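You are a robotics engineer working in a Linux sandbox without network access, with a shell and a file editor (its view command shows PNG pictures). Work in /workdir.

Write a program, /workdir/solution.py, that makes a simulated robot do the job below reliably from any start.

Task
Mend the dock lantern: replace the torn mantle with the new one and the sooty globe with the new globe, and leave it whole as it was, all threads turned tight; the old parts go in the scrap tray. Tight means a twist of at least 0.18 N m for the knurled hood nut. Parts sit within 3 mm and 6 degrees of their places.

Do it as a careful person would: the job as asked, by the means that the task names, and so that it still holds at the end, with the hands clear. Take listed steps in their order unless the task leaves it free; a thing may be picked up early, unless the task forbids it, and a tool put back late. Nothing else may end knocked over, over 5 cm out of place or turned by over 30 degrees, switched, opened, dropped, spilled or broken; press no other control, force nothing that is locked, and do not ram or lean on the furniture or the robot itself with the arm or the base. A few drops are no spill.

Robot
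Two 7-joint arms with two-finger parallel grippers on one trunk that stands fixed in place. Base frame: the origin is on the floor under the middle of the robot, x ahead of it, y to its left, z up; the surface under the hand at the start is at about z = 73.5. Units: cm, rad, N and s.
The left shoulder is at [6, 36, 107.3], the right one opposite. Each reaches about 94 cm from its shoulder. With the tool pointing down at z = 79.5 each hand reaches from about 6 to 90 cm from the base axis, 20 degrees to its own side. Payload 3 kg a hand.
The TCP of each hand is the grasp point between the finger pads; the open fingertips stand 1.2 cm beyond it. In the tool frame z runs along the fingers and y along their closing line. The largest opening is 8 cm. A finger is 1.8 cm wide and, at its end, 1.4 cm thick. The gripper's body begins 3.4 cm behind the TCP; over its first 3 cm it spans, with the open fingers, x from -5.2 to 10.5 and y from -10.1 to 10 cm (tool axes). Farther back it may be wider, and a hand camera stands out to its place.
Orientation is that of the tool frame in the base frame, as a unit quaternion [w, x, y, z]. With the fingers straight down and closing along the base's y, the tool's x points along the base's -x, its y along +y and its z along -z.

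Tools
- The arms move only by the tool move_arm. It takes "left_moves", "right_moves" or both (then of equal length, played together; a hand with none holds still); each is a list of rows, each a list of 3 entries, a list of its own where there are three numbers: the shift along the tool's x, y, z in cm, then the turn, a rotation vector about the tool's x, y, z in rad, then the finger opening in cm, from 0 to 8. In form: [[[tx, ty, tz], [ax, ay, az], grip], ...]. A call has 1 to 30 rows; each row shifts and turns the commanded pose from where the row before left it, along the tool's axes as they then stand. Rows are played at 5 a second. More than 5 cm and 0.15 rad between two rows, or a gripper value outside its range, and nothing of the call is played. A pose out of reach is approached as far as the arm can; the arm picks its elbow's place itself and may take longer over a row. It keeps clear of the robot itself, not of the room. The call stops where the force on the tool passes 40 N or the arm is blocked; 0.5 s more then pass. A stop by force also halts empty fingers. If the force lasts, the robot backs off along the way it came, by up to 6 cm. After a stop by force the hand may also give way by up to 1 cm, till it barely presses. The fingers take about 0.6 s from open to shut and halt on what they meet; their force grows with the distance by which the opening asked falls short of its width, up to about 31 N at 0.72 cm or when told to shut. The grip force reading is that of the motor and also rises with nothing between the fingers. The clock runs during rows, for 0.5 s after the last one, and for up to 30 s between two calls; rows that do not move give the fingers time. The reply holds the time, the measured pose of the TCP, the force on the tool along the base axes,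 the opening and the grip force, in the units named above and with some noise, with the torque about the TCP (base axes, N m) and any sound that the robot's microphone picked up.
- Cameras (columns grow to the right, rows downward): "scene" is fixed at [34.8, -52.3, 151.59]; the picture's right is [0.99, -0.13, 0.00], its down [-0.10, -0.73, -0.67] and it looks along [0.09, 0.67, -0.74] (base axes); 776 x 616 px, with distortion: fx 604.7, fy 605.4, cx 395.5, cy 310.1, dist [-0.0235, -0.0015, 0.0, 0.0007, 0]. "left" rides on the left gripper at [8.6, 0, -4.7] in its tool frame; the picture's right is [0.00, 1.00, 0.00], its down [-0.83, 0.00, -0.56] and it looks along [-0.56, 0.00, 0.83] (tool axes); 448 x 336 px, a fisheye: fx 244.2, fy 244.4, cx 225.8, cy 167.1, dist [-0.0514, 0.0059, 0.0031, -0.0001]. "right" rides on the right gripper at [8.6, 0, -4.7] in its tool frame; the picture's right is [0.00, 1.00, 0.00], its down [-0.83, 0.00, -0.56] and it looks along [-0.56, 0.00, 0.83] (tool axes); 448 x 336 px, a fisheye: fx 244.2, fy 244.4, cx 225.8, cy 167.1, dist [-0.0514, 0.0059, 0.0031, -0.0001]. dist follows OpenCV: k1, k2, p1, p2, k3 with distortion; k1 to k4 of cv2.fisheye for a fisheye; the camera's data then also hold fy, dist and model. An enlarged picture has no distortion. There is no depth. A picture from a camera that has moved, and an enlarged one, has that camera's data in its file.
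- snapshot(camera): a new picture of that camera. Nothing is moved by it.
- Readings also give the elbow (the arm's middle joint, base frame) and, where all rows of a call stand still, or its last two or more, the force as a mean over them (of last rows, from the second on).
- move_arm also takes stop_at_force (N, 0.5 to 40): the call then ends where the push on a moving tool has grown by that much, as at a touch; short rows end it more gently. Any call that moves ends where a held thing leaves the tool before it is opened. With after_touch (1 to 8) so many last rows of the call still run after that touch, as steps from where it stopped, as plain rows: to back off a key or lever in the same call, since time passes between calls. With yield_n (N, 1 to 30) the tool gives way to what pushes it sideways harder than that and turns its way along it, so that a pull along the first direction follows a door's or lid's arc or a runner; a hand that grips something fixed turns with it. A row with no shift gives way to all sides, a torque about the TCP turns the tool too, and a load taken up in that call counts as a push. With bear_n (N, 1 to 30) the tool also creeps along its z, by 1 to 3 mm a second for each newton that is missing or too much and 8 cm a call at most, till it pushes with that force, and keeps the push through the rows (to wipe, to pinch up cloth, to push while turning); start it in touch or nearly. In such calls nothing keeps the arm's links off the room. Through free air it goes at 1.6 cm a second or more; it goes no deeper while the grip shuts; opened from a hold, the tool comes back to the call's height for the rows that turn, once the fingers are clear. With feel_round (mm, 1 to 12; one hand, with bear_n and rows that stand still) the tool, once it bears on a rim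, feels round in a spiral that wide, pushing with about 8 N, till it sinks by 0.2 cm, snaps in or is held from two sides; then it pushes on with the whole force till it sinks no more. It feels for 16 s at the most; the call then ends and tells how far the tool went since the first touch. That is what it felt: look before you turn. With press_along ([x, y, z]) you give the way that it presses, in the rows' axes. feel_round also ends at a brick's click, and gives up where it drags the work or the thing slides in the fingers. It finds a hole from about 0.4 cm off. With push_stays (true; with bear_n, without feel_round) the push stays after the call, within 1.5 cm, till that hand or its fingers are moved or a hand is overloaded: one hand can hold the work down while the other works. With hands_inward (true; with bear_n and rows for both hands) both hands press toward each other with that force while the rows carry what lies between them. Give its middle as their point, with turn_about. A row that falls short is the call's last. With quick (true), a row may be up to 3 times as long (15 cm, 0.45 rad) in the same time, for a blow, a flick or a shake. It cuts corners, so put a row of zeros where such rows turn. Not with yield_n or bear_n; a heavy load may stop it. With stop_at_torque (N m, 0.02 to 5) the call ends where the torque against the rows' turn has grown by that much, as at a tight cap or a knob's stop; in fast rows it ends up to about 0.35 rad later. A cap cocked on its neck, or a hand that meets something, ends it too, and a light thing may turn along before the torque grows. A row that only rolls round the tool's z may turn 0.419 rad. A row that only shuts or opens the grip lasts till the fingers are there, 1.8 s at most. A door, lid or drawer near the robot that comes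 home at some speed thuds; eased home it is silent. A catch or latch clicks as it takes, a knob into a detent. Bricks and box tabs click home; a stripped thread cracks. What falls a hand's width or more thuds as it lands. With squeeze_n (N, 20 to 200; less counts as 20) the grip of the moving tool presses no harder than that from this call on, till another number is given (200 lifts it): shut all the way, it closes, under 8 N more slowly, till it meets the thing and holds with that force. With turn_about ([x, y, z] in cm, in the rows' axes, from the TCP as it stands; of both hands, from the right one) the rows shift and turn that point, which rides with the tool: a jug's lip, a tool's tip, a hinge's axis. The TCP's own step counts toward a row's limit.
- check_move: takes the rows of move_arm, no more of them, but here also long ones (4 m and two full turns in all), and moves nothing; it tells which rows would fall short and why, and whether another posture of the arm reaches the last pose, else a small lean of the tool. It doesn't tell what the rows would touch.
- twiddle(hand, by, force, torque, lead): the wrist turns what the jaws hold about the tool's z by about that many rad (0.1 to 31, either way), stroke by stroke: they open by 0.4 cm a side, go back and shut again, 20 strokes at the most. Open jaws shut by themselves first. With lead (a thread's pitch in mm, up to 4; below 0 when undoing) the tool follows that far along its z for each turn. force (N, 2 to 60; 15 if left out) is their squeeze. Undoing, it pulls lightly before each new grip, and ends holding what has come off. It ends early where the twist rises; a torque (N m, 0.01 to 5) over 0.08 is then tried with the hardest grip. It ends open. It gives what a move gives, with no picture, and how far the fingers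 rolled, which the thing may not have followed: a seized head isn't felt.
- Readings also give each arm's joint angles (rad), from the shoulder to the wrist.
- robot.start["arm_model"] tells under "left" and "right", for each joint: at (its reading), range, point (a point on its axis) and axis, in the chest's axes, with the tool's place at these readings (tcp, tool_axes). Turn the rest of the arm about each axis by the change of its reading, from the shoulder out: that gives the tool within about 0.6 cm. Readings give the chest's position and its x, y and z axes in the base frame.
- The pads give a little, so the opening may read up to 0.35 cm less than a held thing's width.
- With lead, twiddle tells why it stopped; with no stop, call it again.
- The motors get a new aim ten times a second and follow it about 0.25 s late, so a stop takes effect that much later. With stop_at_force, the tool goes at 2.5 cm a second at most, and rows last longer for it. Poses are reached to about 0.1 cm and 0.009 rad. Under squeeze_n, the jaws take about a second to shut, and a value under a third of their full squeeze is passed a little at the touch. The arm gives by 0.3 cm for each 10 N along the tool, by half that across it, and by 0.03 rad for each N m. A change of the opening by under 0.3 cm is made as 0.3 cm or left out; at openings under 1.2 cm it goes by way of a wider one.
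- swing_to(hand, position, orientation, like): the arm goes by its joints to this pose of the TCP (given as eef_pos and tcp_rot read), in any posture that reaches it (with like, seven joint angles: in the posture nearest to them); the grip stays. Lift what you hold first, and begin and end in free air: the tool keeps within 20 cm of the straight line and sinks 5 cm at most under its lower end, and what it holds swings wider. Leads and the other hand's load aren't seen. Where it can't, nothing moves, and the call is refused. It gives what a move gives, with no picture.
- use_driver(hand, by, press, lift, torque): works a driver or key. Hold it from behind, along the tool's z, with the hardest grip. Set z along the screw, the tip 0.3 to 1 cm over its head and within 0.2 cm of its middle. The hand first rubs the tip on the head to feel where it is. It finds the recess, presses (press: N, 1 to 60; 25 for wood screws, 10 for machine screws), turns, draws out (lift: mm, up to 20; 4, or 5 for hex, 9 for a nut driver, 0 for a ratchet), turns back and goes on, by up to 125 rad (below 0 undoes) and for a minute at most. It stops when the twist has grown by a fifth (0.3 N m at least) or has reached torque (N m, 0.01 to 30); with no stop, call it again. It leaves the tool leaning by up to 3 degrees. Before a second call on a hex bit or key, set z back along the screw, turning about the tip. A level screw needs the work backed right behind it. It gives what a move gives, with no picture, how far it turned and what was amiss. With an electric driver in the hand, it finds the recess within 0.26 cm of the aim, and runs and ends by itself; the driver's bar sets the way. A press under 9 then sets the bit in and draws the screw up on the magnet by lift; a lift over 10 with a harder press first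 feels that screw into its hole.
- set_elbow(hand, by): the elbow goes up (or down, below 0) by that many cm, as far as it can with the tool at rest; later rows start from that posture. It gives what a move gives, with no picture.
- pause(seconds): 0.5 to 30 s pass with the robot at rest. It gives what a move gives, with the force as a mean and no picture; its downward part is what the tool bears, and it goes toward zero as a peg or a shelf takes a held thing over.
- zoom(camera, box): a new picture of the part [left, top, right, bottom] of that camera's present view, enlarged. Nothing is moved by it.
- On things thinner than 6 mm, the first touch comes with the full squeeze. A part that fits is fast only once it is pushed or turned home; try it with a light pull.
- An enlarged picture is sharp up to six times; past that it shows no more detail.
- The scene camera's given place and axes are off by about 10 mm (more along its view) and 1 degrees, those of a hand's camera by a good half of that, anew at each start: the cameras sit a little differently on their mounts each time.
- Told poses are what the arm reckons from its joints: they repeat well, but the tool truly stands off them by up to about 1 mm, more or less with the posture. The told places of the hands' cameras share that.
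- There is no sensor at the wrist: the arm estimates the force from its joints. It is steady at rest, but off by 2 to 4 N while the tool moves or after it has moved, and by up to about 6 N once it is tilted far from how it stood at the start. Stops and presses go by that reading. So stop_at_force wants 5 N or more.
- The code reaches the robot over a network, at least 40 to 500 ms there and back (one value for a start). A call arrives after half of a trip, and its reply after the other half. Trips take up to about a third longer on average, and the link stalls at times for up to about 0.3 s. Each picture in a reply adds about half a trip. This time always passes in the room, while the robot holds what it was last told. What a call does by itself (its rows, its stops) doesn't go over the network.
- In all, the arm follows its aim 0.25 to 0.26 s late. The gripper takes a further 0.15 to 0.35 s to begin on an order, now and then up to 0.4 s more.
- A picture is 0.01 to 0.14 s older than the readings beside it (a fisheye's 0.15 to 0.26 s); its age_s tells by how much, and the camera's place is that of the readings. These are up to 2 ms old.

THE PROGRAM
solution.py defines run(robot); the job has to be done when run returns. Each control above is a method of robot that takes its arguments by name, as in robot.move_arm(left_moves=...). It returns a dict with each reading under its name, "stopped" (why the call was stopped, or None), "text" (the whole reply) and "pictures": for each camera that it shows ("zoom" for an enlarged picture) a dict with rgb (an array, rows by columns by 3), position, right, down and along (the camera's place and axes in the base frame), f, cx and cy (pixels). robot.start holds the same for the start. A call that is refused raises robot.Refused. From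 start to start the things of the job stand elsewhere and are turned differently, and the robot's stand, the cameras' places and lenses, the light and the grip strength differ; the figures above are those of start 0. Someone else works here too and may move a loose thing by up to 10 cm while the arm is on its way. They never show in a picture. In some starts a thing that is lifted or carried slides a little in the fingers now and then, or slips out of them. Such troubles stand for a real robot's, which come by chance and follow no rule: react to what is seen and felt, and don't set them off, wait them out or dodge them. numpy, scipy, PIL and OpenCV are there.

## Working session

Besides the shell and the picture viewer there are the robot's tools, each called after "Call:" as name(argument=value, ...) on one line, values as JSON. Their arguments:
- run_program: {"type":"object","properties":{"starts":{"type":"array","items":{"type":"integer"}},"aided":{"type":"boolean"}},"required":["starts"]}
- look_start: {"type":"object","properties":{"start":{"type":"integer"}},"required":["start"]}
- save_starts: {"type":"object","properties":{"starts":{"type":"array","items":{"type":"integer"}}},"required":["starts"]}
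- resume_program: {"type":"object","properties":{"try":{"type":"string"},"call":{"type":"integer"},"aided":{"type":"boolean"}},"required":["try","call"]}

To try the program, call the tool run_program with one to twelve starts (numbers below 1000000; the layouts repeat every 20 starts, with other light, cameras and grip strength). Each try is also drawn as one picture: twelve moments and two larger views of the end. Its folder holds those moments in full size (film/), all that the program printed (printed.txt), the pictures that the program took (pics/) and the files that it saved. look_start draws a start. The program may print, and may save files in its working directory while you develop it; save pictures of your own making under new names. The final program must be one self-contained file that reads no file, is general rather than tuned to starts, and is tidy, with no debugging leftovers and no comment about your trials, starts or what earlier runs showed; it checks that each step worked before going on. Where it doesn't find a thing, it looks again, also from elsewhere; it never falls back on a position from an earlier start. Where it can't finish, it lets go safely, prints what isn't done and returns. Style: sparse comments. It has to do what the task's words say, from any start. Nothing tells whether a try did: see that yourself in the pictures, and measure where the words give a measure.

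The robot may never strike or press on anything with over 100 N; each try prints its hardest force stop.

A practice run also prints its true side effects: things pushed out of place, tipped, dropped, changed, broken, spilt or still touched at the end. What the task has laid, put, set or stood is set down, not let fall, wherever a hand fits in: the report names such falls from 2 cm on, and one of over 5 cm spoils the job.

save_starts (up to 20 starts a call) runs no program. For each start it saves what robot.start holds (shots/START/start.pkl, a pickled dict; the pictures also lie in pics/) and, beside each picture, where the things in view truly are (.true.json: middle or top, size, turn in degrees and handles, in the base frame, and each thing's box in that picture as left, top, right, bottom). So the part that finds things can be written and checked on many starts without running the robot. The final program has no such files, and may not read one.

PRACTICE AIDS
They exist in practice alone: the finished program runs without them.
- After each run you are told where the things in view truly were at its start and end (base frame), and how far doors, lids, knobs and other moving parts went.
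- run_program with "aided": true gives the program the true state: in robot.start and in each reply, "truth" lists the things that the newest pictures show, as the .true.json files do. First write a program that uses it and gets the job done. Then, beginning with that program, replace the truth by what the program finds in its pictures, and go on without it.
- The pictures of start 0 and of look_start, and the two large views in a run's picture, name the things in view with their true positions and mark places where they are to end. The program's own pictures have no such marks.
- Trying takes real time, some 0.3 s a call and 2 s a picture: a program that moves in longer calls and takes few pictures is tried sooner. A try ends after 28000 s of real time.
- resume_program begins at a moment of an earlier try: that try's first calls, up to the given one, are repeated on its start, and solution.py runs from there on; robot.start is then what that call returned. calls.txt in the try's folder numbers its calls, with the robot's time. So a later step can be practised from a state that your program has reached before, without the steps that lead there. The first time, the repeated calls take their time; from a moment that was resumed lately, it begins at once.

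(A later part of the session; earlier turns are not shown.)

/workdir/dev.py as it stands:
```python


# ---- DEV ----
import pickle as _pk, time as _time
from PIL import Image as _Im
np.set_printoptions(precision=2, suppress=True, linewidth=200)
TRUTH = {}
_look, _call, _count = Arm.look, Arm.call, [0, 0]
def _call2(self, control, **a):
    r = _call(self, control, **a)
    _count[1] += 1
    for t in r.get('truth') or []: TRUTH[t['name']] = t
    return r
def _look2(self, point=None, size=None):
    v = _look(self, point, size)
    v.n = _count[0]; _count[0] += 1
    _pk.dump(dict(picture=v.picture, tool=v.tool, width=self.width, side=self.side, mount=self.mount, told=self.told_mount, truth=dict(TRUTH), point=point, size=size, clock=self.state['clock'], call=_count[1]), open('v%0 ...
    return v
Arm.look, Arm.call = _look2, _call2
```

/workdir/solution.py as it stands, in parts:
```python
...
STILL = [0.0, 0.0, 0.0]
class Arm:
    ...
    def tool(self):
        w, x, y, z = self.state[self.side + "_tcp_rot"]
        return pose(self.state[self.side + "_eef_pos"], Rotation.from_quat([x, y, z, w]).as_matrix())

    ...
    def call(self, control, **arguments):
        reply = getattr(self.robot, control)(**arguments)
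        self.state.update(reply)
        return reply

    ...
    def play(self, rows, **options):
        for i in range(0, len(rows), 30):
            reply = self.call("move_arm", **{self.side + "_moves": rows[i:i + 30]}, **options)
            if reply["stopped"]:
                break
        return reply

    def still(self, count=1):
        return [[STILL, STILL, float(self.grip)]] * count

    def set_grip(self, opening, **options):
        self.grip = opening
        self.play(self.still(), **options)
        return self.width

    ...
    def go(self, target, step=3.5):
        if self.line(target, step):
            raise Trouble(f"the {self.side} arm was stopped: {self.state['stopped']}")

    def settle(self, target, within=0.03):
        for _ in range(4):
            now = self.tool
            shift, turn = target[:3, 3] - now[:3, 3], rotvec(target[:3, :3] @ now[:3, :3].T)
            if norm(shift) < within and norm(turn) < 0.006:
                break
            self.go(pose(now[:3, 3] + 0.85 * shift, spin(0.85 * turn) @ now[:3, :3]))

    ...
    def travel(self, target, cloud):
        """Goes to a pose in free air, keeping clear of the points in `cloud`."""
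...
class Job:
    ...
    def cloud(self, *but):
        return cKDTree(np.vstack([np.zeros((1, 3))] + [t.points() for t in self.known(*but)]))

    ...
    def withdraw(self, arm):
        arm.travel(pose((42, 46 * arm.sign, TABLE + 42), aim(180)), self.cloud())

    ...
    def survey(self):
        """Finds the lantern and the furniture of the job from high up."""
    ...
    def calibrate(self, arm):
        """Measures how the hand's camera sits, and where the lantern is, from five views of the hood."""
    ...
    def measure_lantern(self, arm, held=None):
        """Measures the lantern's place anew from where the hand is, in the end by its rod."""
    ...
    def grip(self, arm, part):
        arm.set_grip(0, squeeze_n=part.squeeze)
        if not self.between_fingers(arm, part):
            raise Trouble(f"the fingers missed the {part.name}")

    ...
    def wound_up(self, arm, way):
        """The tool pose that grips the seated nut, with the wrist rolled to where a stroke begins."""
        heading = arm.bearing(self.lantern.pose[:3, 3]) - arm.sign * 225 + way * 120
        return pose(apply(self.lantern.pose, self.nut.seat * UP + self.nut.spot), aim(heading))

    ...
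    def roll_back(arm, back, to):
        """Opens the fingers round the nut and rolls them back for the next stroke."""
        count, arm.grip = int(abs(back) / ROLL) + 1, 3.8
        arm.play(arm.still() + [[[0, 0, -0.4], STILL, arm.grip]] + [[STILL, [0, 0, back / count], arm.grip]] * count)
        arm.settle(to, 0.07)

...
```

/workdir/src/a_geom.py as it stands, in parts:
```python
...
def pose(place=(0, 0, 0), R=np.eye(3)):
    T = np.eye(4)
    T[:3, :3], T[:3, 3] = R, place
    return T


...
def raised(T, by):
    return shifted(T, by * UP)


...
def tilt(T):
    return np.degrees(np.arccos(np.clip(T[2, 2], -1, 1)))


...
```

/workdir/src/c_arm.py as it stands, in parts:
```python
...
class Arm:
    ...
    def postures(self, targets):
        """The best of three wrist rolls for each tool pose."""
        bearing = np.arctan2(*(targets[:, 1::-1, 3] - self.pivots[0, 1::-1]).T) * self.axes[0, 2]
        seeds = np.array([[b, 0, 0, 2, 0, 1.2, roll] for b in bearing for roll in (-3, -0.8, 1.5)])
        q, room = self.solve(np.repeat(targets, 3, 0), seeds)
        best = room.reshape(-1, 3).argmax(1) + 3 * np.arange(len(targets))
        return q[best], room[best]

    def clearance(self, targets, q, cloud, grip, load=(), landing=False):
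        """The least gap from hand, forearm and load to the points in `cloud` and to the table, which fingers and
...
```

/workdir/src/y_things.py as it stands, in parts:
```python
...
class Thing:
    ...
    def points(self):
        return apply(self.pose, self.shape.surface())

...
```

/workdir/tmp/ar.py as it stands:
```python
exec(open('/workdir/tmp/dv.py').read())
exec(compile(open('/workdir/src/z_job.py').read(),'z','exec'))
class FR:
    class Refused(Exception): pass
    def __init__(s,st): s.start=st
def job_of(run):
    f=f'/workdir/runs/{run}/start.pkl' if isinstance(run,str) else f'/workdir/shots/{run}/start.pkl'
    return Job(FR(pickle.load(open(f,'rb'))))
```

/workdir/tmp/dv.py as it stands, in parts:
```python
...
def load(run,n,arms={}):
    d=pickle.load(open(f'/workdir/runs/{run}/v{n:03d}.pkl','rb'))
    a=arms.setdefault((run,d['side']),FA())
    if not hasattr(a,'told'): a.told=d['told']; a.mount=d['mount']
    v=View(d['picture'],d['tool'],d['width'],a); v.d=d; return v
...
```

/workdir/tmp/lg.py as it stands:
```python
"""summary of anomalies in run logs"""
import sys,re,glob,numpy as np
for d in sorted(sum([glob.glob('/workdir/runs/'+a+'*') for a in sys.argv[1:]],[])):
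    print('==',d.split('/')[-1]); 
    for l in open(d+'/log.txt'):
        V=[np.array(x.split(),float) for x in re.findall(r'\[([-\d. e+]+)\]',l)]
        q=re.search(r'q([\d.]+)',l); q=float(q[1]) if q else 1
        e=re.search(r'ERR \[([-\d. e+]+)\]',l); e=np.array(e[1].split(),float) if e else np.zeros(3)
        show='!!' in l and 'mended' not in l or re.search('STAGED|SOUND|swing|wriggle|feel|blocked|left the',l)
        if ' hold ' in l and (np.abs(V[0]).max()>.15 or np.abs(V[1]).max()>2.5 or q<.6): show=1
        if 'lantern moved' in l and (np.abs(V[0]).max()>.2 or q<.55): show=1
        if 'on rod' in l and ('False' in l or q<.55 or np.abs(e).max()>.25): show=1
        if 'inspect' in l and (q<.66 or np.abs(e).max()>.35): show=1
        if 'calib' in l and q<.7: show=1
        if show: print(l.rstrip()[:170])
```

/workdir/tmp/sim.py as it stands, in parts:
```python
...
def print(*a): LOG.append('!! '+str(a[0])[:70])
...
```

```bash
cd /workdir && for r in runs/018_start0 runs/018_start1 runs/018_start12 runs/018_start15 runs/018_start6 runs/018_start9 runs/026_start8; do echo == $r; grep -E "twist" $r/log.txt | grep -v " 4.1[0-9] False" | cut -c1-170 | sed 's/  */ /g' | cut -d' ' -f5-; done
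```

```text
== runs/018_start0
twist 0.42 0.97 True [40.23 14.75 96.31] [-0.8, 1.1, 0.0] [-0.4, -0.17, 0.0] 31.2 ([40.3, 14.7, 95.9], 11.0, -100.0)
twist 0.10 1.00 False [40.28 14.74 96.27] [-0.3, -5.2, 11.7] [-0.09, 0.09, 0.17] 31.1 ([40.3, 14.7, 95.8], 311.0, -100.0)
twist 0.42 0.75 True [40.17 14.75 96.24] [-2.3, 2.6, 0.0] [-0.32, -0.25, 0.1] 31.5 ([40.3, 14.7, 95.7], 24.0, -100.0)
twist 0.10 1.00 False [40.28 14.75 96.24] [-3.9, -2.4, 10.4] [-0.22, -0.17, -0.02] 30.6 ([40.3, 14.7, 95.7], 327.0, -100.0)
twist 0.42 0.86 True [40.3 14.64 96.15] [-3.3, -3.0, 0.0] [-0.13, -0.17, 0.09] 31.2 ([40.3, 14.6, 95.7], 282.0, -96.0)
twist 0.10 0.02 True [40.27 14.77 96.2 ] [-1.8, 2.2, -0.7] [-0.08, -0.29, 0.03] 31.4 ([40.2, 14.7, 95.7], 282.0, -94.0)
twist 0.05 0.49 False [40.4 14.75 95.87] [-0.4, -2.3, 12.4] [-0.25, 0.29, 0.34] 31.5 ([40.2, 14.7, 95.7], 279.0, -94.0)
twist 0.10 0.10 True [40.27 14.75 96.06] [0.4, 1.9, -0.6] [-0.06, 0.14, -0.24] 31.3 ([40.2, 14.7, 95.7], 279.0, -94.0)
twist 0.05 0.49 False [40.35 14.8 95.86] [0.7, -1.5, 10.0] [0.06, -0.03, 0.27] 31.3 ([40.1, 14.8, 95.7], 274.0, -96.0)
twist 0.10 0.00 True [40.17 14.81 96.21] [-1.2, 1.9, -0.4] [-0.07, -0.31, 0.18] 31.1 ([40.1, 14.7, 95.7], 274.0, -96.0)
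twist 0.05 0.49 False [40.33 14.83 95.91] [2.2, -3.2, 11.0] [-0.17, -0.19, 0.29] 31.2 ([40.1, 14.8, 95.7], 274.0, -96.0)
== runs/018_start1
twist 0.42 1.18 True [49.79 -0.06 96.6 ] [-1.0, -1.6, -1.0] [0.24, -0.26, -0.05] 33.2 ([49.8, -0.1, 96.1], 15.0, -79.0)
twist 0.10 1.00 False [49.79 -0.07 96.58] [-0.7, -2.5, 12.7] [0.19, -0.1, -0.21] 32.8 ([49.8, -0.1, 96.1], 318.0, -79.0)
twist 0.42 3.73 True [49.87 -0.08 96.42] [-1.2, -1.6, 0.5] [0.16, -0.27, -0.12] 32.4 ([49.8, -0.1, 95.9], 232.0, -79.0)
twist 0.10 1.00 False [49.86 -0.07 96.38] [-4.1, -3.8, 11.2] [0.14, -0.23, -0.27] 33.0 ([49.8, -0.1, 95.9], 179.0, -79.0)
twist 0.42 3.74 True [49.95 -0.1 96.34] [-1.5, 0.0, 0.7] [0.13, -0.42, -0.13] 32.9 ([49.8, -0.1, 95.8], 324.0, -79.0)
twist 0.10 1.00 False [49.81 -0.03 96.33] [-4.2, -4.9, 13.0] [0.17, -0.25, -0.19] 32.7 ([49.8, 0.0, 95.8], 269.0, -79.0)
twist 0.42 1.27 True [49.8 -0.01 96.31] [-1.5, -1.3, 0.0] [0.38, -0.22, -0.19] 32.7 ([49.8, -0.1, 95.8], 196.0, -79.0)
twist 0.10 1.00 False [49.81 -0.03 96.28] [-3.8, -4.7, 12.4] [0.31, -0.05, -0.23] 33.2 ([49.9, 0.0, 95.8], 140.0, -79.0)
twist 0.42 3.69 True [49.89 -0.05 96.2 ] [-1.6, -1.7, 1.3] [0.22, -0.23, -0.27] 32.6 ([49.9, -0.1, 95.7], 297.0, -79.0)
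twist 0.10 0.04 True [49.84 -0.12 96.22] [-2.1, -1.3, 1.3] [0.26, -0.39, -0.33] 33.4 ([49.9, -0.1, 95.7], 297.0, -79.0)
twist 0.05 0.49 False [50.03 -0.1 95.99] [-0.7, -5.6, 11.6] [0.19, -0.3, -0.24] 33.3 ([49.9, -0.1, 95.7], 296.0, -79.0)
twist 0.10 0.04 True [49.85 -0.05 96.19] [-0.6, -1.7, 1.0] [0.14, -0.12, -0.19] 32.8 ([49.9, 0.0, 95.7], 295.0, -78.0)
twist 0.05 0.50 False [49.98 -0.06 95.85] [0.8, -3.8, 9.1] [0.35, -0.13, -0.17] 33.4 ([49.9, 0.0, 95.7], 295.0, -78.0)
twist 0.10 0.05 True [49.9 -0.07 96.22] [-0.8, -2.1, 0.4] [0.36, -0.21, -0.33] 33.3 ([49.9, 0.0, 95.7], 295.0, -78.0)
twist 0.05 0.50 False [50.02 -0.06 95.92] [-0.2, -4.0, 10.3] [0.21, -0.34, 0.0] 33.1 ([49.9, 0.0, 95.7], 295.0, -78.0)
== runs/018_start12
twist 0.42 0.39 True [52.03 9.31 96.24] [1.9, -0.5, 0.5] [-0.15, 0.12, 0.38] 31.1 ([52.1, 9.3, 95.7], 96.0, -104.0)
twist 0.10 0.02 True [52.07 9.33 96.23] [1.6, 0.4, 1.0] [0.0, 0.16, 0.17] 30.8 ([52.1, 9.3, 95.7], 96.0, -104.0)
twist 0.05 0.48 False [52.19 9.32 96. ] [2.3, -4.1, 9.9] [-0.15, 0.09, 0.41] 30.8 ([52.1, 9.3, 95.7], 96.0, -104.0)
twist 0.10 0.03 True [52.04 9.32 96.24] [1.1, 1.0, 0.5] [-0.18, 0.04, 0.23] 31.0 ([52.1, 9.3, 95.7], 96.0, -104.0)
twist 0.05 0.49 False [52.16 9.33 95.98] [1.9, -3.7, 8.9] [-0.06, -0.29, 0.56] 31.0 ([52.1, 9.3, 95.7], 95.0, -104.0)
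twist 0.10 0.04 True [52.07 9.34 96.23] [3.1, -1.3, 0.8] [0.09, 0.07, 0.08] 30.5 ([52.1, 9.3, 95.7], 95.0, -104.0)
twist 0.05 0.49 False [52.16 9.32 95.95] [0.6, -0.7, 10.1] [-0.06, 0.0, 0.61] 30.9 ([52.1, 9.3, 95.7], 95.0, -104.0)
== runs/018_start15
twist 0.42 3.29 True [45.88 1.12 96.35] [0.0, 0.6, 0.8] [-0.11, 0.06, 0.06] 34.3 ([45.8, 1.1, 95.7], 20.0, -104.0)
twist 0.10 0.99 False [45.86 1.11 96.21] [1.2, -6.9, 11.3] [-0.09, 0.15, 0.01] 34.3 ([45.8, 1.1, 95.7], 339.0, -104.0)
twist 0.42 0.90 True [45.87 1.07 96.19] [-0.6, -2.5, 0.4] [0.33, 0.17, -0.08] 34.1 ([45.8, 1.1, 95.7], 304.0, -102.0)
twist 0.10 0.03 True [45.85 1.14 96.23] [-0.9, -2.0, 1.4] [0.19, 0.06, -0.02] 34.5 ([45.8, 1.1, 95.7], 304.0, -102.0)
twist 0.05 0.48 False [45.97 1.12 96.01] [2.8, -4.9, 10.5] [0.23, 0.14, 0.37] 34.5 ([45.8, 1.1, 95.7], 303.0, -102.0)
twist 0.10 0.03 True [45.87 1.16 96.21] [1.8, -1.0, 1.0] [0.11, 0.18, -0.13] 34.0 ([45.8, 1.1, 95.7], 303.0, -102.0)
twist 0.05 0.48 False [45.98 1.11 96.11] [2.0, -2.0, 8.0] [-0.03, -0.03, 0.47] 33.9 ([45.8, 1.1, 95.7], 302.0, -102.0)
twist 0.10 0.02 True [45.83 1.15 96.2 ] [0.7, -1.1, 0.4] [0.12, 0.04, 0.01] 34.0 ([45.8, 1.1, 95.7], 302.0, -102.0)
twist 0.05 0.49 False [45.92 1.14 95.95] [0.9, -4.5, 11.0] [-0.03, 0.27, 0.43] 34.0 ([45.8, 1.1, 95.7], 301.0, -102.0)
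== runs/018_start6
twist 0.42 1.83 True [30.66 3.06 96.62] [0.9, 0.3, -2.9] [-0.06, 0.18, 0.01] 32.6 ([30.7, 3.0, 96.2], 131.0, -87.0)
twist 0.10 1.00 False [30.65 3.03 96.6 ] [-3.2, -1.4, 10.6] [-0.06, 0.11, -0.09] 33.5 ([30.7, 3.0, 96.2], 74.0, -87.0)
twist 0.42 0.56 True [30.63 3.06 96.4 ] [0.9, -2.4, -3.7] [0.38, 0.12, 0.09] 32.8 ([30.7, 3.1, 96.0], 293.0, -87.0)
twist 0.10 1.00 False [30.67 3.08 96.41] [-5.2, -1.1, 13.1] [-0.03, 0.21, 0.07] 32.7 ([30.7, 3.1, 96.0], 236.0, -87.0)
twist 0.42 0.43 True [30.62 3.05 95.95] [1.0, -0.2, -2.1] [0.03, 0.18, 0.07] 32.9 ([30.7, 3.1, 95.7], 211.0, -86.0)
twist 0.10 0.46 True [30.78 3.1 95.79] [1.8, -1.1, -1.6] [0.14, 0.3, 0.16] 33.6 ([30.7, 3.1, 95.7], 205.0, -84.0)
twist 0.10 0.06 True [30.72 3.05 95.97] [-0.1, -0.9, -0.7] [0.39, 0.32, -0.07] 33.1 ([30.7, 3.1, 95.7], 204.0, -84.0)
twist 0.05 0.48 False [30.85 3.13 95.81] [1.5, -4.0, 12.4] [-0.02, 0.26, 0.59] 32.8 ([30.7, 3.1, 95.7], 202.0, -85.0)
twist 0.10 0.03 True [30.67 3.06 96.02] [1.2, -0.7, -1.1] [0.26, 0.21, 0.14] 33.4 ([30.7, 3.1, 95.7], 203.0, -85.0)
twist 0.05 0.49 False [30.79 3.13 95.78] [-0.7, -2.6, 11.2] [-0.26, 0.23, 0.29] 33.0 ([30.7, 3.1, 95.7], 202.0, -85.0)
twist 0.10 0.02 True [30.69 3.11 96.14] [-1.2, 2.8, -2.5] [-0.11, -0.09, -0.14] 32.8 ([30.7, 3.1, 95.7], 202.0, -85.0)
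twist 0.05 0.49 False [30.76 3.13 95.8 ] [3.2, -4.3, 11.8] [-0.04, 0.34, 0.32] 33.4 ([30.7, 3.1, 95.7], 202.0, -85.0)
== runs/018_start9
twist 0.42 0.99 True [42.7 1.11 96.87] [0.6, -0.5, -0.5] [-0.24, 0.15, 0.04] 29.7 ([42.7, 1.1, 96.4], 320.0, -92.0)
twist 0.10 1.00 False [42.73 1.09 96.87] [-1.3, -3.2, 12.2] [-0.3, 0.26, -0.03] 29.9 ([42.7, 1.1, 96.3], 262.0, -92.0)
twist 0.42 2.89 True [42.74 1.12 96.51] [-0.3, 0.5, 0.3] [-0.31, 0.31, 0.06] 30.7 ([42.7, 1.1, 96.0], 213.0, -92.0)
twist 0.10 0.90 True [42.69 1.13 96.43] [-2.2, 0.1, -0.3] [-0.26, -0.05, 0.01] 29.6 ([42.7, 1.1, 95.9], 162.0, -92.0)
twist 0.10 1.00 False [42.74 1.12 96.41] [-0.8, -2.9, 11.6] [-0.06, -0.07, -0.07] 30.4 ([42.7, 1.1, 95.9], 108.0, -92.0)
twist 0.42 1.02 True [42.69 1.15 96.37] [0.4, 0.0, -0.5] [-0.38, 0.24, 0.1] 29.8 ([42.7, 1.1, 95.8], 169.0, -92.0)
twist 0.10 0.64 True [42.7 1.14 96.32] [-0.1, -0.5, -0.6] [-0.18, 0.36, 0.05] 30.7 ([42.7, 1.1, 95.8], 132.0, -92.0)
0.10 1.00 False [42.77 1.13 96.27] [-3.1, -1.7, 13.0] [-0.19, -0.02, 0.03] 30.2 ([42.8, 1.1, 95.8], 78.0, -92.0)
0.42 3.55 True [42.84 1.11 96.17] [-0.1, -1.9, -1.0] [-0.3, 0.23, 0.16] 29.9 ([42.8, 1.1, 95.7], 231.0, -89.0)
0.10 0.03 True [42.8 1.08 96.23] [1.7, -0.7, 0.1] [-0.02, 0.38, -0.21] 30.3 ([42.8, 1.1, 95.7], 231.0, -89.0)
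0.05 0.49 False [42.95 1.11 95.99] [2.8, -2.3, 10.7] [-0.33, 0.16, 0.15] 29.7 ([42.8, 1.1, 95.7], 230.0, -89.0)
0.10 0.02 True [42.75 1.08 96.24] [1.3, 0.3, 0.4] [0.02, 0.2, 0.08] 30.2 ([42.8, 1.1, 95.7], 230.0, -89.0)
0.05 0.48 False [42.86 1.12 95.9 ] [0.6, -3.7, 12.8] [-0.13, 0.19, 0.55] 30.4 ([42.8, 1.1, 95.7], 230.0, -89.0)
0.10 0.05 True [42.76 1.09 96.22] [1.6, -0.5, -0.9] [-0.11, 0.32, -0.05] 29.8 ([42.8, 1.1, 95.7], 231.0, -90.0)
0.05 0.49 False [42.87 1.1 95.91] [1.7, -2.1, 11.3] [-0.16, 0.27, 0.35] 30.0 ([42.8, 1.1, 95.7], 231.0, -90.0)
== runs/026_start8
0.42 0.40 True [56.86 5.1 96.31] [-1.1, 0.5, 2.3] [-0.26, -0.29, 0.06] 42.3 ([56.9, 5.1, 95.7], 320.0, -95.0)
0.10 0.02 True [56.92 5.09 96.3 ] [0.0, 0.2, 3.4] [-0.05, -0.1, -0.15] 42.8 ([56.9, 5.1, 95.7], 320.0, -95.0)
0.05 0.48 False [56.99 5.1 96.26] [-0.6, -4.6, 12.2] [-0.01, -0.11, 0.4] 43.5 ([56.9, 5.1, 95.7], 320.0, -95.0)
0.10 0.01 True [56.92 5.12 96.31] [-0.7, -1.2, 3.5] [-0.05, -0.29, -0.04] 42.8 ([56.9, 5.1, 95.7], 321.0, -96.0)
0.05 0.48 False [57.05 5.12 96.25] [-1.9, -4.9, 12.8] [0.12, -0.33, 0.45] 42.9 ([56.9, 5.1, 95.7], 320.0, -96.0)
0.10 0.01 True [56.92 5.13 96.15] [-0.8, -2.7, 1.8] [0.08, -0.19, 0.07] 42.7 ([56.9, 5.1, 95.7], 320.0, -96.0)
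0.05 0.48 False [57.02 5.16 95.92] [-2.9, -5.1, 12.6] [-0.1, -0.28, 0.43] 43.2 ([56.8, 5.2, 95.7], 320.0, -97.0)
```

```bash
cd /workdir && cat > tmp/b1.py <<'EOF'
exec(open('/workdir/tmp/ar.py').read())
run='029_start137'; j=job_of(run); S=pickle.load(open(f'runs/{run}/state221.pkl','rb'))
for t in j.things: t.pose=S['poses'][t.name][0]; print(t.name,t.pose[:3,3])
v=load(run,42,{}); T=v.tool; print(T, np.degrees(np.arctan2(T[1,0],T[0,0])),180-tilt(T))
a=j.left
for dz in (0,-1.2,-3.5,-6):
    G=raised(T,dz)[None]; q,room=a.postures(G); print(dz,q,room,[ (t.name,round(float(a.clearance(G,q,cKDTree(t.points()),4)[0]),1)) for t in j.things if t is not j.new_mantle])
EOF
python tmp/b1.py; ls runs/029_start137/ | grep -v "^v\|^state"; head -c 1500 runs/029_start137/printed.txt; ls runs/029_start137/film
```

```text
lantern [44.7   3.72 73.54]
scrap tray [ 53.16 -27.29  73.5 ]
spares board [60.77 21.95 73.5 ]
leaflet [86.62  6.89 73.5 ]
torn mantle [ 50.35 -23.7   73.88]
sooty globe [ 55.27 -30.71  73.89]
burner head [59.09 -1.33 73.52]
hood [ 78.86 -28.2   73.48]
hood nut [ 65.05 -13.32  73.5 ]
new mantle [58.61 20.09 74.37]
new globe [58.43 32.11 74.15]
[[-0.    1.   -0.   58.64]
 [ 0.61  0.    0.79 19.81]
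 [ 0.79  0.   -0.61 86.25]
 [ 0.    0.    0.    1.  ]] 90.38041622162561 52.28531047863774
0 [[ 0.53  0.59  0.01  1.85 -0.77  1.36 -0.59]] [1.14] [('lantern', 5.5), ('scrap tray', 12.0), ('spares board', 9.2), ('leaflet', 12.0), ('torn mantle', 12.0), ('sooty globe', 12.0), ('burner head', 12.0), ('hood', 12.0), ('hood nut', 12.0), ('new globe', 9.2)]
-1.2 [[ 0.53  0.62  0.    1.85 -0.78  1.34 -0.58]] [1.11] [('lantern', 5.0), ('scrap tray', 10.8), ('spares board', 8.1), ('leaflet', 10.8), ('torn mantle', 10.8), ('sooty globe', 10.8), ('burner head', 10.8), ('hood', 10.8), ('hood nut', 10.8), ('new globe', 8.9)]
-3.5 [[ 0.53  0.66 -0.    1.84 -0.78  1.32 -0.56]] [1.06] [('lantern', 4.0), ('scrap tray', 8.5), ('spares board', 6.0), ('leaflet', 8.5), ('torn mantle', 8.5), ('sooty globe', 8.5), ('burner head', 8.5), ('hood', 8.5), ('hood nut', 8.5), ('new globe', 8.5)]
-6 [[ 0.53  0.72 -0.01  1.82 -0.79  1.29 -0.54]] [1.01] [('lantern', 3.0), ('scrap tray', 6.0), ('spares board', 3.9), ('leaflet', 6.0), ('torn mantle', 6.0), ('sooty globe', 6.0), ('burner head', 6.0), ('hood', 6.0), ('hood nut', 6.0), ('new globe', 6.0)]
calls.txt
film
film.png
log.txt
pics
printed.txt
solution.py
start.pkl
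461 Trying again, as the hand met something over the new mantle.
713 Trying again, as the hood nut did not come up in the fingers.
971 The lantern is mended.
00_0s.png
01_42s.png
02_71s.png
03_112s.png
04_158s.png
05_239s.png
06_330s.png
07_410s.png
08_564s.png
09_776s.png
10_861s.png
11_972s.png
```

Call:
run_program(starts=[136], aided=true)

```text
start 136: the program ran to its end; ended at 940 s after 496 calls; force stops 0; side effects: none; picture: runs/030_start136/film.png
truly, at the start (base frame, cm): dock lantern middle [46.8, -0.9, 84.7], turned -87.0 degrees; new mantle middle [55.9, 23.3, 77.2], turned 96.0 degrees; new globe middle [50.9, 36.4, 78.4], turned -52.0 degrees; lantern hood middle [46.8, -1.0, 92.5], turned -87.0 degrees; knurled hood nut middle [46.8, -1.0, 95.7], turned -87.0 degrees; sooty globe middle [46.8, -1.0, 87.2], turned -87.0 degrees; dock scrap top [56.3, -25.4, 73.9], turned -57.0 degrees; lantern spares board middle [53.1, 26.9, 74.9], turned -90.0 degrees; scrap tray middle [56.3, -25.4, 75.0], turned -57.0 degrees
truly, at the end (base frame, cm): dock lantern middle [47.0, -0.8, 84.7], turned -86.0 degrees; new mantle middle [47.0, -0.9, 86.0], turned 75.0 degrees; new globe middle [46.9, -0.8, 87.2], turned -103.0 degrees; lantern hood middle [46.9, -0.8, 92.5], turned -106.0 degrees; knurled hood nut middle [47.0, -0.9, 95.7], turned -107.0 degrees; torn mantle middle [53.5, -21.8, 76.7], turned 79.0 degrees; sooty globe middle [58.4, -28.9, 77.9], turned -117.0 degrees; dock scrap top [56.3, -25.4, 73.9], turned -57.0 degrees
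378 Trying again, as the sooty globe did not come up in the fingers.
940 The lantern is mended.
```

```bash
cd /workdir && grep -E "twist" runs/030_start136/log.txt | grep -v " 4.1[0-9] False" | sed 's/  */ /g' | cut -c1-170; python tmp/lg.py 030; grep -h -o "the arm was blocked[^;]*" runs/*/log.txt runs/*/printed.txt | sort | uniq -c; grep -n "blocked" runs/0[0-2]*/log.txt | grep -v 026_start10 | cut -c1-220 | head
```

```text
 777.9 #393 v72 twist 0.42 2.16 True [46.97 -0.84 96.7 ] [0.0, -0.1, 0.2] [0.07, -0.13, 0.17] 38.0 ([46.9, -0.9, 96.2], 245.0, -87.0)
 790.5 #402 v72 twist 0.10 1.00 False [47.01 -0.91 96.71] [-1.6, -5.7, 11.7] [-0.08, -0.06, -0.01] 38.3 ([46.9, -0.9, 96.2], 189.0, -87.0)
 865.4 #440 v72 twist 0.42 1.47 True [46.98 -0.88 96.21] [0.3, 0.0, -0.7] [0.04, 0.13, -0.04] 37.5 ([47.0, -0.9, 95.7], 341.0, -86.0)
 873.8 #447 v72 twist 0.10 0.01 True [47.01 -0.86 96.22] [-0.8, 0.1, 0.9] [-0.07, -0.24, 0.03] 38.3 ([47.0, -0.9, 95.7], 341.0, -86.0)
 878.1 #450 v72 twist 0.05 0.48 False [47.18 -0.88 96.13] [-2.2, -4.5, 13.4] [-0.19, -0.24, 0.32] 38.0 ([47.0, -0.9, 95.7], 341.0, -86.0)
 889.7 #459 v72 twist 0.10 0.46 True [47.08 -0.88 96.07] [-0.5, 1.2, -1.3] [-0.06, -0.21, -0.11] 37.8 ([47.0, -0.9, 95.7], 340.0, -86.0)
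 897.7 #466 v72 twist 0.10 0.01 True [47. -0.9 96.22] [0.1, 0.5, 0.6] [0.04, -0.16, 0.06] 37.8 ([47.0, -0.9, 95.7], 340.0, -86.0)
 902.0 #469 v72 twist 0.05 0.49 False [47.1 -0.88 96.09] [-0.4, -4.5, 10.2] [0.05, -0.11, 0.48] 38.1 ([47.0, -0.9, 95.7], 340.0, -86.0)
 912.2 #478 v72 twist 0.10 0.01 True [46.95 -0.89 96.23] [1.2, 0.6, 0.2] [0.05, 0.05, 0.04] 38.4 ([47.0, -0.9, 95.7], 340.0, -86.0)
 916.5 #481 v72 twist 0.05 0.49 False [47.04 -0.89 95.99] [0.2, -1.4, 9.3] [-0.11, -0.22, 0.26] 37.2 ([47.0, -0.9, 95.7], 340.0, -86.0)
 923.4 #487 v72 twist 0.10 0.00 True [46.94 -0.91 96.23] [0.2, -0.8, 0.7] [0.05, -0.22, -0.04] 38.7 ([47.0, -0.9, 95.7], 339.0, -86.0)
 927.6 #490 v72 twist 0.05 0.49 False [47.02 -0.87 96.1 ] [1.6, -1.1, 8.7] [-0.04, -0.11, 0.36] 37.6 ([47.0, -0.9, 95.7], 339.0, -86.0)
== 030_start136
 377.6 #163 v30     touch [47.74  2.99 98.92] [-1.1, -1.5, -0.7] d): the held thing left the tool; the comm
 377.6 #163 v30 !! Trying again, as the sooty globe did not come up in the fingers.
 419.9 #185 v35   hold sooty globe w 0.43 d [-0.23 -0.05 -0.32] [-0.19  4.71  0.  ] q0.85  4.8 ERR [ 0.07  0.02 -0.08] (true tilt 5)
 566.8 #269 v52   hold new globe w 0.46 d [ 0.07 -0.17 -0.04] [-0.56  0.18  0.  ] q0.86  0.8 ERR [ 0.15 -0.12 -0.05] (true tilt 1)
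     13 the arm was blocked
      1 the arm was blocked (forearm on someth
      7 the arm was blocked (forearm on somethi
      2 the arm was blocked (hand on something outside)
runs/017_start0/log.txt:32: 294.6 #129 v23     touch [58.4   7.27 75.6 ] [-1.4, 0.4, 0.8] d): the arm was blocked (forearm on someth
runs/029_start137/log.txt:65: 461.4 #225 v42     touch [58.69 19.91 85.14] [-0.8, 1.4, 2.2] : the arm was blocked; the commanded pose 
```

```bash
cd /workdir && cat > exp.py <<'EOF'

def run(robot):
    j=Job(robot); a=j.right; nut=j.nut
    j.survey(); j.withdraw(j.left); j.calibrate(a)
    a.travel(raised(j.wound_up(a,1),6.5),j.cloud()); j.measure_lantern(a)
    start=j.wound_up(a,1); a.grip=4.2; a.go(raised(start,2.5)); a.go(start,.5); a.settle(start)
    def yaws():
        a.call('snapshot',camera='right'); n,l=TRUTH['knurled hood nut'],TRUTH['dock lantern']; return np.array([n['yaw']-l['yaw'],l['yaw']]),l['centre']
    def tq(): return a.state['right_torque'][2]
    y0,_=yaws()
    for off,P in [(0,None),(0,20),(0,16),(0,12),(0,8),(0,4),(0,0),(0,None),(.15,20),(.15,12),(-.15,20),(-.15,12),(0,26)]:
        T=start@pose((0,off,0)); a.settle(T,.04)
        if P is not None: j.grip(a,nut)
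        b=dict(bear_n=P) if P else {}
        a.play(a.still(3),**b); t=[tq()]; z0=a.tool[2,3]; T0=a.tool
        for k in range(2):
            a.play([[STILL,[0,0,.05],float(a.grip)]]*8,**b); t.append(tq())
        f=a.state['right_contact_force']; d=a.tool[:3,3]-T0[:3,3]; ff=a.state['right_finger_force']
        j.roll_back(a,-.8,start); y,c=yaws()
        print('off',off,'P',P,'tq',t,'F',f,'grip',ff,'d',d,'nut,lantern turned',(y-y0+180)%360-180,c[:2]); y0=y
        a.go(raised(start,6.5)); a.set_grip(8); j.measure_lantern(a); start=j.wound_up(a,1); a.grip=4.2; a.go(raised(start,2.5)); a.go(start,.5)
    a.go(raised(start,8))
EOF
cat src/*.py dev.py exp.py > solution.py
```

```text
(no output)
```

Call:
run_program(starts=[136,131,9,1], aided=true)

```text
start 136: the program ran to its end; ended at 367 s after 258 calls; force stops 0; side effects: none; picture: runs/031_start136/film.png
truly, at the start (base frame, cm): dock lantern middle [46.8, -0.9, 84.7], turned -87.0 degrees; new mantle middle [55.9, 23.3, 77.2], turned 96.0 degrees; new globe middle [50.9, 36.4, 78.4], turned -52.0 degrees; lantern hood middle [46.8, -1.0, 92.5], turned -87.0 degrees; knurled hood nut middle [46.8, -1.0, 95.7], turned -87.0 degrees; sooty globe middle [46.8, -1.0, 87.2], turned -87.0 degrees; dock scrap top [56.3, -25.4, 73.9], turned -57.0 degrees; lantern spares board middle [53.1, 26.9, 74.9], turned -90.0 degrees; scrap tray middle [56.3, -25.4, 75.0], turned -57.0 degrees
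truly, at the end (base frame, cm): dock lantern middle [46.4, -0.3, 84.7], turned -99.0 degrees; new mantle middle [55.9, 23.3, 77.2], turned 96.0 degrees; new globe middle [50.9, 36.4, 78.4], turned -52.0 degrees; lantern hood middle [46.4, -0.4, 92.5], turned -97.0 degrees; knurled hood nut middle [46.4, -0.4, 95.7], turned -151.0 degrees; sooty globe middle [46.4, -0.3, 87.2], turned -98.0 degrees; dock scrap top [56.3, -25.4, 73.9], turned -57.0 degrees; scrap tray middle [56.3, -25.4, 75.0], turned -57.0 degrees; lantern spares board middle [53.1, 26.9, 74.9], turned -90.0 degrees
off 0 P None tq [-0.03, 0.02, 0.05] F [1.0, -0.3, -0.7] grip 0.0 d [ 0.03 -0.05 -0.01] nut,lantern turned [0. 0.] [46.8, -0.9]
off 0 P 20 tq [-0.08, 0.27, 0.47] F [-1.0, -4.8, 19.1] grip 37.9 d [ 0.14 -0.08 -0.35] nut,lantern turned [-27.   0.] [46.8, -0.9]
off 0 P 16 tq [-0.12, 0.06, 0.44] F [0.3, -3.6, 15.2] grip 38.5 d [ 0.17 -0.07 -0.41] nut,lantern turned [-1. -1.] [46.8, -0.9]
off 0 P 12 tq [-0.08, 0.09, 0.36] F [1.4, -1.6, 10.8] grip 37.9 d [ 0.09  0.   -0.36] nut,lantern turned [-1. -3.] [46.7, -0.7]
off 0 P 8 tq [-0.21, 0.25, 0.36] F [-0.8, 1.6, 10.0] grip 38.0 d [ 0.14 -0.03 -0.02] nut,lantern turned [-1.  0.] [46.7, -0.7]
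off 0 P 4 tq [-0.02, 0.36, 0.46] F [-0.7, -3.1, 5.3] grip 38.4 d [ 0.11 -0.05  0.01] nut,lantern turned [ 1. -1.] [46.7, -0.7]
off 0 P 0 tq [-0.09, 0.31, 0.38] F [-1.1, -2.0, 0.8] grip 38.3 d [ 0.04 -0.02  0.  ] nut,lantern turned [-1.  0.] [46.7, -0.7]
off 0 P None tq [-0.04, -0.03, -0.03] F [-0.3, 0.2, 0.5] grip 0.2 d [-0.01 -0.04 -0.02] nut,lantern turned [0. 0.] [46.7, -0.7]
off 0.15 P 20 tq [-0.13, 0.45, 0.31] F [-1.0, -2.8, 21.4] grip 38.7 d [ 0.28 -0.14 -0.43] nut,lantern turned [-14.   0.] [46.7, -0.8]
off 0.15 P 12 tq [0.18, -0.06, 0.29] F [-0.3, 0.8, 10.2] grip 38.0 d [ 0.16 -0.03 -0.4 ] nut,lantern turned [0. 0.] [46.7, -0.8]
off -0.15 P 20 tq [0.11, 0.24, 0.18] F [2.1, -5.8, 18.1] grip 38.0 d [ 0.22  0.02 -0.37] nut,lantern turned [-1. -2.] [46.6, -0.6]
off -0.15 P 12 tq [0.16, -0.05, 0.46] F [-2.0, -3.7, 10.3] grip 37.7 d [ 0.01  0.14 -0.42] nut,lantern turned [ 1. -4.] [46.4, -0.3]
off 0 P 26 tq [-0.29, 0.28, 0.48] F [2.7, -7.3, 26.6] grip 37.6 d [ 0.33 -0.18 -0.36] nut,lantern turned [-8. -1.] [46.4, -0.3]

start 131: the program ran to its end; ended at 366 s after 245 calls; force stops 0; side effects: none; picture: runs/031_start131/film.png
truly, at the start (base frame, cm): dock lantern middle [42.5, 9.5, 84.7], turned -72.0 degrees; new mantle middle [48.3, 35.2, 77.2], turned 119.0 degrees; new globe middle [47.4, 47.7, 78.2], turned 3.0 degrees; lantern hood middle [42.5, 9.5, 92.5], turned -72.0 degrees; knurled hood nut middle [42.5, 9.5, 95.7], turned -72.0 degrees; sooty globe middle [42.5, 9.5, 87.2], turned -72.0 degrees; dock scrap top [42.1, -12.9, 73.9], turned -69.0 degrees; scrap tray middle [42.1, -12.9, 75.0], turned -69.0 degrees; lantern spares board middle [46.7, 38.4, 74.9], turned -122.0 degrees
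truly, at the end (base frame, cm): dock lantern middle [41.6, 10.6, 84.7], turned -129.0 degrees; new mantle middle [48.3, 35.2, 77.2], turned 119.0 degrees; new globe middle [47.4, 47.7, 78.2], turned 3.0 degrees; lantern hood middle [41.6, 10.5, 92.5], turned -127.0 degrees; knurled hood nut middle [41.6, 10.5, 95.7], turned 173.0 degrees; sooty globe middle [41.6, 10.4, 87.2], turned -129.0 degrees; dock scrap top [42.1, -12.9, 73.9], turned -69.0 degrees; scrap tray middle [42.1, -12.9, 75.0], turned -69.0 degrees; lantern spares board middle [46.7, 38.4, 74.9], turned -122.0 degrees; lantern leaflet middle [77.2, 17.2, 86.8], turned -87.0 degrees
off 0 P None tq [-0.16, -0.1, -0.18] F [-1.3, 1.1, 0.6] grip 0.1 d [ 0.01  0.02 -0.03] nut,lantern turned [0. 0.] [42.5, 9.5]
off 0 P 20 tq [-0.24, 0.47, 0.31] F [-3.6, -4.3, 20.2] grip 44.3 d [ 0.15 -0.03 -0.39] nut,lantern turned [-25.   0.] [42.5, 9.5]
off 0 P 16 tq [0.06, 0.15, 0.62] F [-0.2, -5.3, 16.7] grip 44.1 d [ 0.08  0.02 -0.38] nut,lantern turned [-5. -1.] [42.5, 9.6]
off 0 P 12 tq [-0.15, 0.21, 0.67] F [-2.7, -2.6, 13.1] grip 43.4 d [ 0.13  0.16 -0.3 ] nut,lantern turned [ 1. -7.] [42.4, 9.8]
off 0 P 8 tq [0.1, 0.48, 0.48] F [1.1, -0.9, 5.4] grip 41.7 d [-0.02  0.1  -0.22] nut,lantern turned [ 0. -2.] [42.4, 9.8]
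off 0 P 4 tq [-0.03, 0.33, 0.1] F [-1.3, -2.4, 4.9] grip 41.7 d [0.05 0.   0.02] nut,lantern turned [-1. -6.] [42.3, 9.8]
off 0 P 0 tq [0.05, 0.51, 0.51] F [-0.4, 0.1, 0.5] grip 44.1 d [-0.02 -0.01  0.  ] nut,lantern turned [  0. -22.] [42.3, 9.8]
off 0 P None tq [-0.1, -0.1, 0.03] F [-1.2, 0.0, -0.4] grip 0.1 d [-0.04 -0.03  0.05] nut,lantern turned [0. 0.] [42.3, 9.8]
off 0.15 P 20 tq [-0.04, 0.3, 0.37] F [-0.3, -2.5, 19.5] grip 44.0 d [ 0.31 -0.07 -0.4 ] nut,lantern turned [-3.  0.] [42.4, 9.8]
off 0.15 P 12 tq [0.0, 0.36, 0.37] F [-3.1, -1.9, 11.9] grip 44.4 d [ 0.13 -0.03  0.  ] nut,lantern turned [0. 0.] [42.4, 9.8]
off -0.15 P 20 tq [-0.08, 0.38, 0.35] F [-4.2, -3.1, 20.4] grip 44.0 d [-0.05  0.16 -0.32] nut,lantern turned [-15.  -6.] [42.1, 10.0]
off -0.15 P 12 tq [-0.09, 0.19, 0.35] F [-2.1, -1.1, 11.5] grip 43.7 d [-0.13  0.24 -0.32] nut,lantern turned [ 0. -8.] [41.8, 10.4]
off 0 P 26 tq [-0.04, 0.83, 0.21] F [-3.9, -0.3, 23.9] grip 44.2 d [ 0.06  0.13 -0.36] nut,lantern turned [-10.  -5.] [41.6, 10.6]

start 9: the program ran to its end; ended at 412 s after 241 calls; force stops 1, the hardest at 40 N; side effects: none; picture: runs/031_start9/film.png
truly, at the start (base frame, cm): dock lantern middle [42.7, 1.1, 84.7], turned -92.0 degrees; new mantle middle [49.6, 17.0, 77.2], turned 72.0 degrees; new globe middle [46.9, 36.3, 78.4], turned -100.0 degrees; lantern hood middle [42.7, 1.1, 92.5], turned -92.0 degrees; knurled hood nut middle [42.7, 1.1, 95.7], turned -92.0 degrees; sooty globe middle [42.7, 1.1, 87.2], turned -92.0 degrees; dock scrap top [39.3, -29.2, 73.9], turned -107.0 degrees; lantern spares board middle [48.0, 26.6, 74.9], turned -76.0 degrees; lantern leaflet middle [79.3, 5.9, 86.8], turned -92.0 degrees; scrap tray middle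 [39.3, -29.2, 75.0], turned -107.0 degrees
truly, at the end (base frame, cm): dock lantern middle [42.0, 1.9, 84.7], turned -109.0 degrees; new mantle middle [49.6, 17.0, 77.2], turned 72.0 degrees; new globe middle [46.9, 36.3, 78.4], turned -100.0 degrees; lantern hood middle [42.0, 1.9, 92.5], turned -115.0 degrees; knurled hood nut middle [42.0, 1.8, 95.7], turned -146.0 degrees; sooty globe middle [42.0, 1.9, 87.2], turned -109.0 degrees; dock scrap top [39.3, -29.2, 73.9], turned -107.0 degrees; lantern spares board middle [48.0, 26.6, 74.9], turned -76.0 degrees; lantern leaflet middle [79.3, 5.9, 86.8], turned -92.0 degrees; scrap tray middle [39.3, -29.2, 75.0], turned -107.0 degrees
off 0 P None tq [0.05, 0.01, 0.04] F [-0.3, -0.5, 0.0] grip 0.1 d [0.04 0.   0.02] nut,lantern turned [0. 0.] [42.7, 1.1]
off 0 P 20 tq [-0.03, 0.28, 0.46] F [-0.5, -4.0, 18.7] grip 29.8 d [ 0.09  0.04 -0.35] nut,lantern turned [-22.   0.] [42.6, 1.1]
off 0 P 16 tq [0.28, 0.62, 0.28] F [0.2, -4.7, 15.3] grip 30.2 d [ 0.14 -0.02 -0.29] nut,lantern turned [-6. -1.] [42.6, 1.2]
off 0 P 12 tq [0.12, 0.26, 0.15] F [-0.3, -2.3, 11.7] grip 30.1 d [ 0.05 -0.04 -0.35] nut,lantern turned [0. 0.] [42.6, 1.2]
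off 0 P 8 tq [-0.21, 0.53, 0.21] F [0.2, -3.8, 8.4] grip 29.8 d [ 0.07 -0.07 -0.07] nut,lantern turned [ 0. -1.] [42.5, 1.2]
off 0 P 4 tq [0.01, 0.36, 0.07] F [0.3, -1.3, 3.2] grip 28.1 d [0.03 0.01 0.04] nut,lantern turned [-1.  0.] [42.5, 1.2]
off 0 P 0 tq [0.03, 0.47, -0.01] F [0.5, -1.1, -0.2] grip 30.0 d [ 0.02 -0.03  0.  ] nut,lantern turned [ 1. -1.] [42.5, 1.2]
off 0 P None tq [0.08, 0.16, 0.22] F [0.7, -1.0, 0.6] grip 0.2 d [ 0.01 -0.02  0.  ] nut,lantern turned [0. 0.] [42.5, 1.2]
off 0.15 P 20 tq [-0.09, 0.33, 0.34] F [0.1, -2.2, 18.9] grip 29.7 d [ 0.15  0.   -0.29] nut,lantern turned [-7. -1.] [42.6, 1.2]
off 0.15 P 12 tq [0.03, 0.09, 0.11] F [1.2, -1.9, 11.0] grip 29.6 d [ 0.08 -0.01 -0.37] nut,lantern turned [-1.  0.] [42.6, 1.2]
off -0.15 P 20 tq [-0.02, 0.19, 0.23] F [-1.4, -5.3, 19.7] grip 29.6 d [-0.02  0.22 -0.36] nut,lantern turned [ 1. -5.] [42.4, 1.5]
off -0.15 P 12 tq [0.06, 0.27, 0.45] F [-0.1, -1.2, 11.4] grip 30.3 d [-0.1   0.2  -0.36] nut,lantern turned [-2. -7.] [42.1, 1.8]
off 0 P 26 tq [0.06, 0.48, 0.64] F [-0.1, -4.8, 26.5] grip 29.6 d [ 0.22 -0.05 -0.35] nut,lantern turned [ 0. -1.] [42.0, 1.9]

start 1: the program ran to its end; ended at 337 s after 251 calls; force stops 0; side effects: none; picture: runs/031_start1/film.png
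truly, at the start (base frame, cm): dock lantern middle [49.7, 0.0, 84.7], turned -79.0 degrees; new mantle middle [73.3, 16.1, 75.0], turned 58.0 degrees; new globe middle [54.7, 33.9, 78.2], turned -8.0 degrees; lantern hood middle [49.8, -0.1, 92.5], turned -79.0 degrees; knurled hood nut middle [49.8, -0.1, 95.7], turned -79.0 degrees; sooty globe middle [49.8, -0.1, 87.2], turned -79.0 degrees; dock scrap top [64.4, -26.8, 73.9], turned -100.0 degrees; lantern spares board middle [61.6, 27.0, 74.9], turned -95.0 degrees; scrap tray middle [64.4, -26.8, 75.0], turned -100.0 degrees
truly, at the end (base frame, cm): dock lantern middle [49.4, 0.6, 84.7], turned -99.0 degrees; new mantle middle [73.3, 16.1, 75.0], turned 58.0 degrees; new globe middle [54.7, 33.9, 78.2], turned -8.0 degrees; lantern hood middle [49.4, 0.5, 92.5], turned -98.0 degrees; knurled hood nut middle [49.4, 0.5, 95.7], turned -146.0 degrees; sooty globe middle [49.4, 0.5, 87.2], turned -99.0 degrees; dock scrap top [64.4, -26.8, 73.9], turned -100.0 degrees; lantern spares board middle [61.6, 27.0, 74.9], turned -95.0 degrees; scrap tray middle [64.4, -26.8, 75.0], turned -100.0 degrees
off 0 P None tq [-0.12, -0.16, -0.09] F [-1.1, -2.8, -1.2] grip 0.1 d [ 0.03 -0.04 -0.01] nut,lantern turned [0. 0.] [49.7, 0.0]
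off 0 P 20 tq [-0.15, 0.21, 0.12] F [-4.0, -3.4, 19.2] grip 32.9 d [ 0.15 -0.02 -0.27] nut,lantern turned [-26.  -1.] [49.8, 0.0]
off 0 P 16 tq [-0.04, 0.06, 0.15] F [1.0, -4.3, 14.4] grip 32.7 d [ 0.22 -0.04 -0.24] nut,lantern turned [-3. -1.] [49.7, 0.0]
off 0 P 12 tq [-0.04, 0.1, 0.16] F [1.3, -2.1, 10.7] grip 33.2 d [ 0.22 -0.01 -0.28] nut,lantern turned [-1. -1.] [49.7, 0.0]
off 0 P 8 tq [-0.13, -0.03, 0.07] F [0.6, -2.9, 7.6] grip 32.9 d [ 0.04  0.01 -0.34] nut,lantern turned [0. 0.] [49.7, 0.0]
off 0 P 4 tq [-0.18, -0.13, -0.12] F [0.9, 1.1, 2.6] grip 32.2 d [ 0.06  0.02 -0.17] nut,lantern turned [0. 0.] [49.7, 0.0]
off 0 P 0 tq [-0.15, 0.14, 0.11] F [-0.6, -0.9, 2.1] grip 33.6 d [ 0.01 -0.05  0.04] nut,lantern turned [ 1. -5.] [49.7, 0.0]
off 0 P None tq [-0.1, -0.09, -0.17] F [-0.8, -1.5, -0.1] grip 0.0 d [ 0.01 -0.04 -0.01] nut,lantern turned [0. 0.] [49.7, 0.0]
off 0.15 P 20 tq [-0.24, 0.47, 0.1] F [-0.5, -2.8, 20.3] grip 32.8 d [ 0.26 -0.07 -0.23] nut,lantern turned [-14.   0.] [49.7, 0.0]
off 0.15 P 12 tq [-0.11, 0.28, -0.06] F [2.0, 0.5, 11.6] grip 32.9 d [ 0.22 -0.09 -0.28] nut,lantern turned [-1. -1.] [49.7, 0.0]
off -0.15 P 20 tq [-0.12, 0.36, 0.12] F [-3.3, -5.1, 19.6] grip 32.9 d [ 0.05  0.13 -0.34] nut,lantern turned [-1. -4.] [49.5, 0.2]
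off -0.15 P 12 tq [-0.1, -0.17, 0.19] F [0.2, -3.6, 12.4] grip 33.1 d [-0.02  0.11 -0.36] nut,lantern turned [ 1. -3.] [49.4, 0.4]
off 0 P 26 tq [0.13, 0.32, 0.36] F [-3.9, -2.3, 26.4] grip 32.8 d [ 0.09  0.15 -0.04] nut,lantern turned [-3. -4.] [49.4, 0.6]
```

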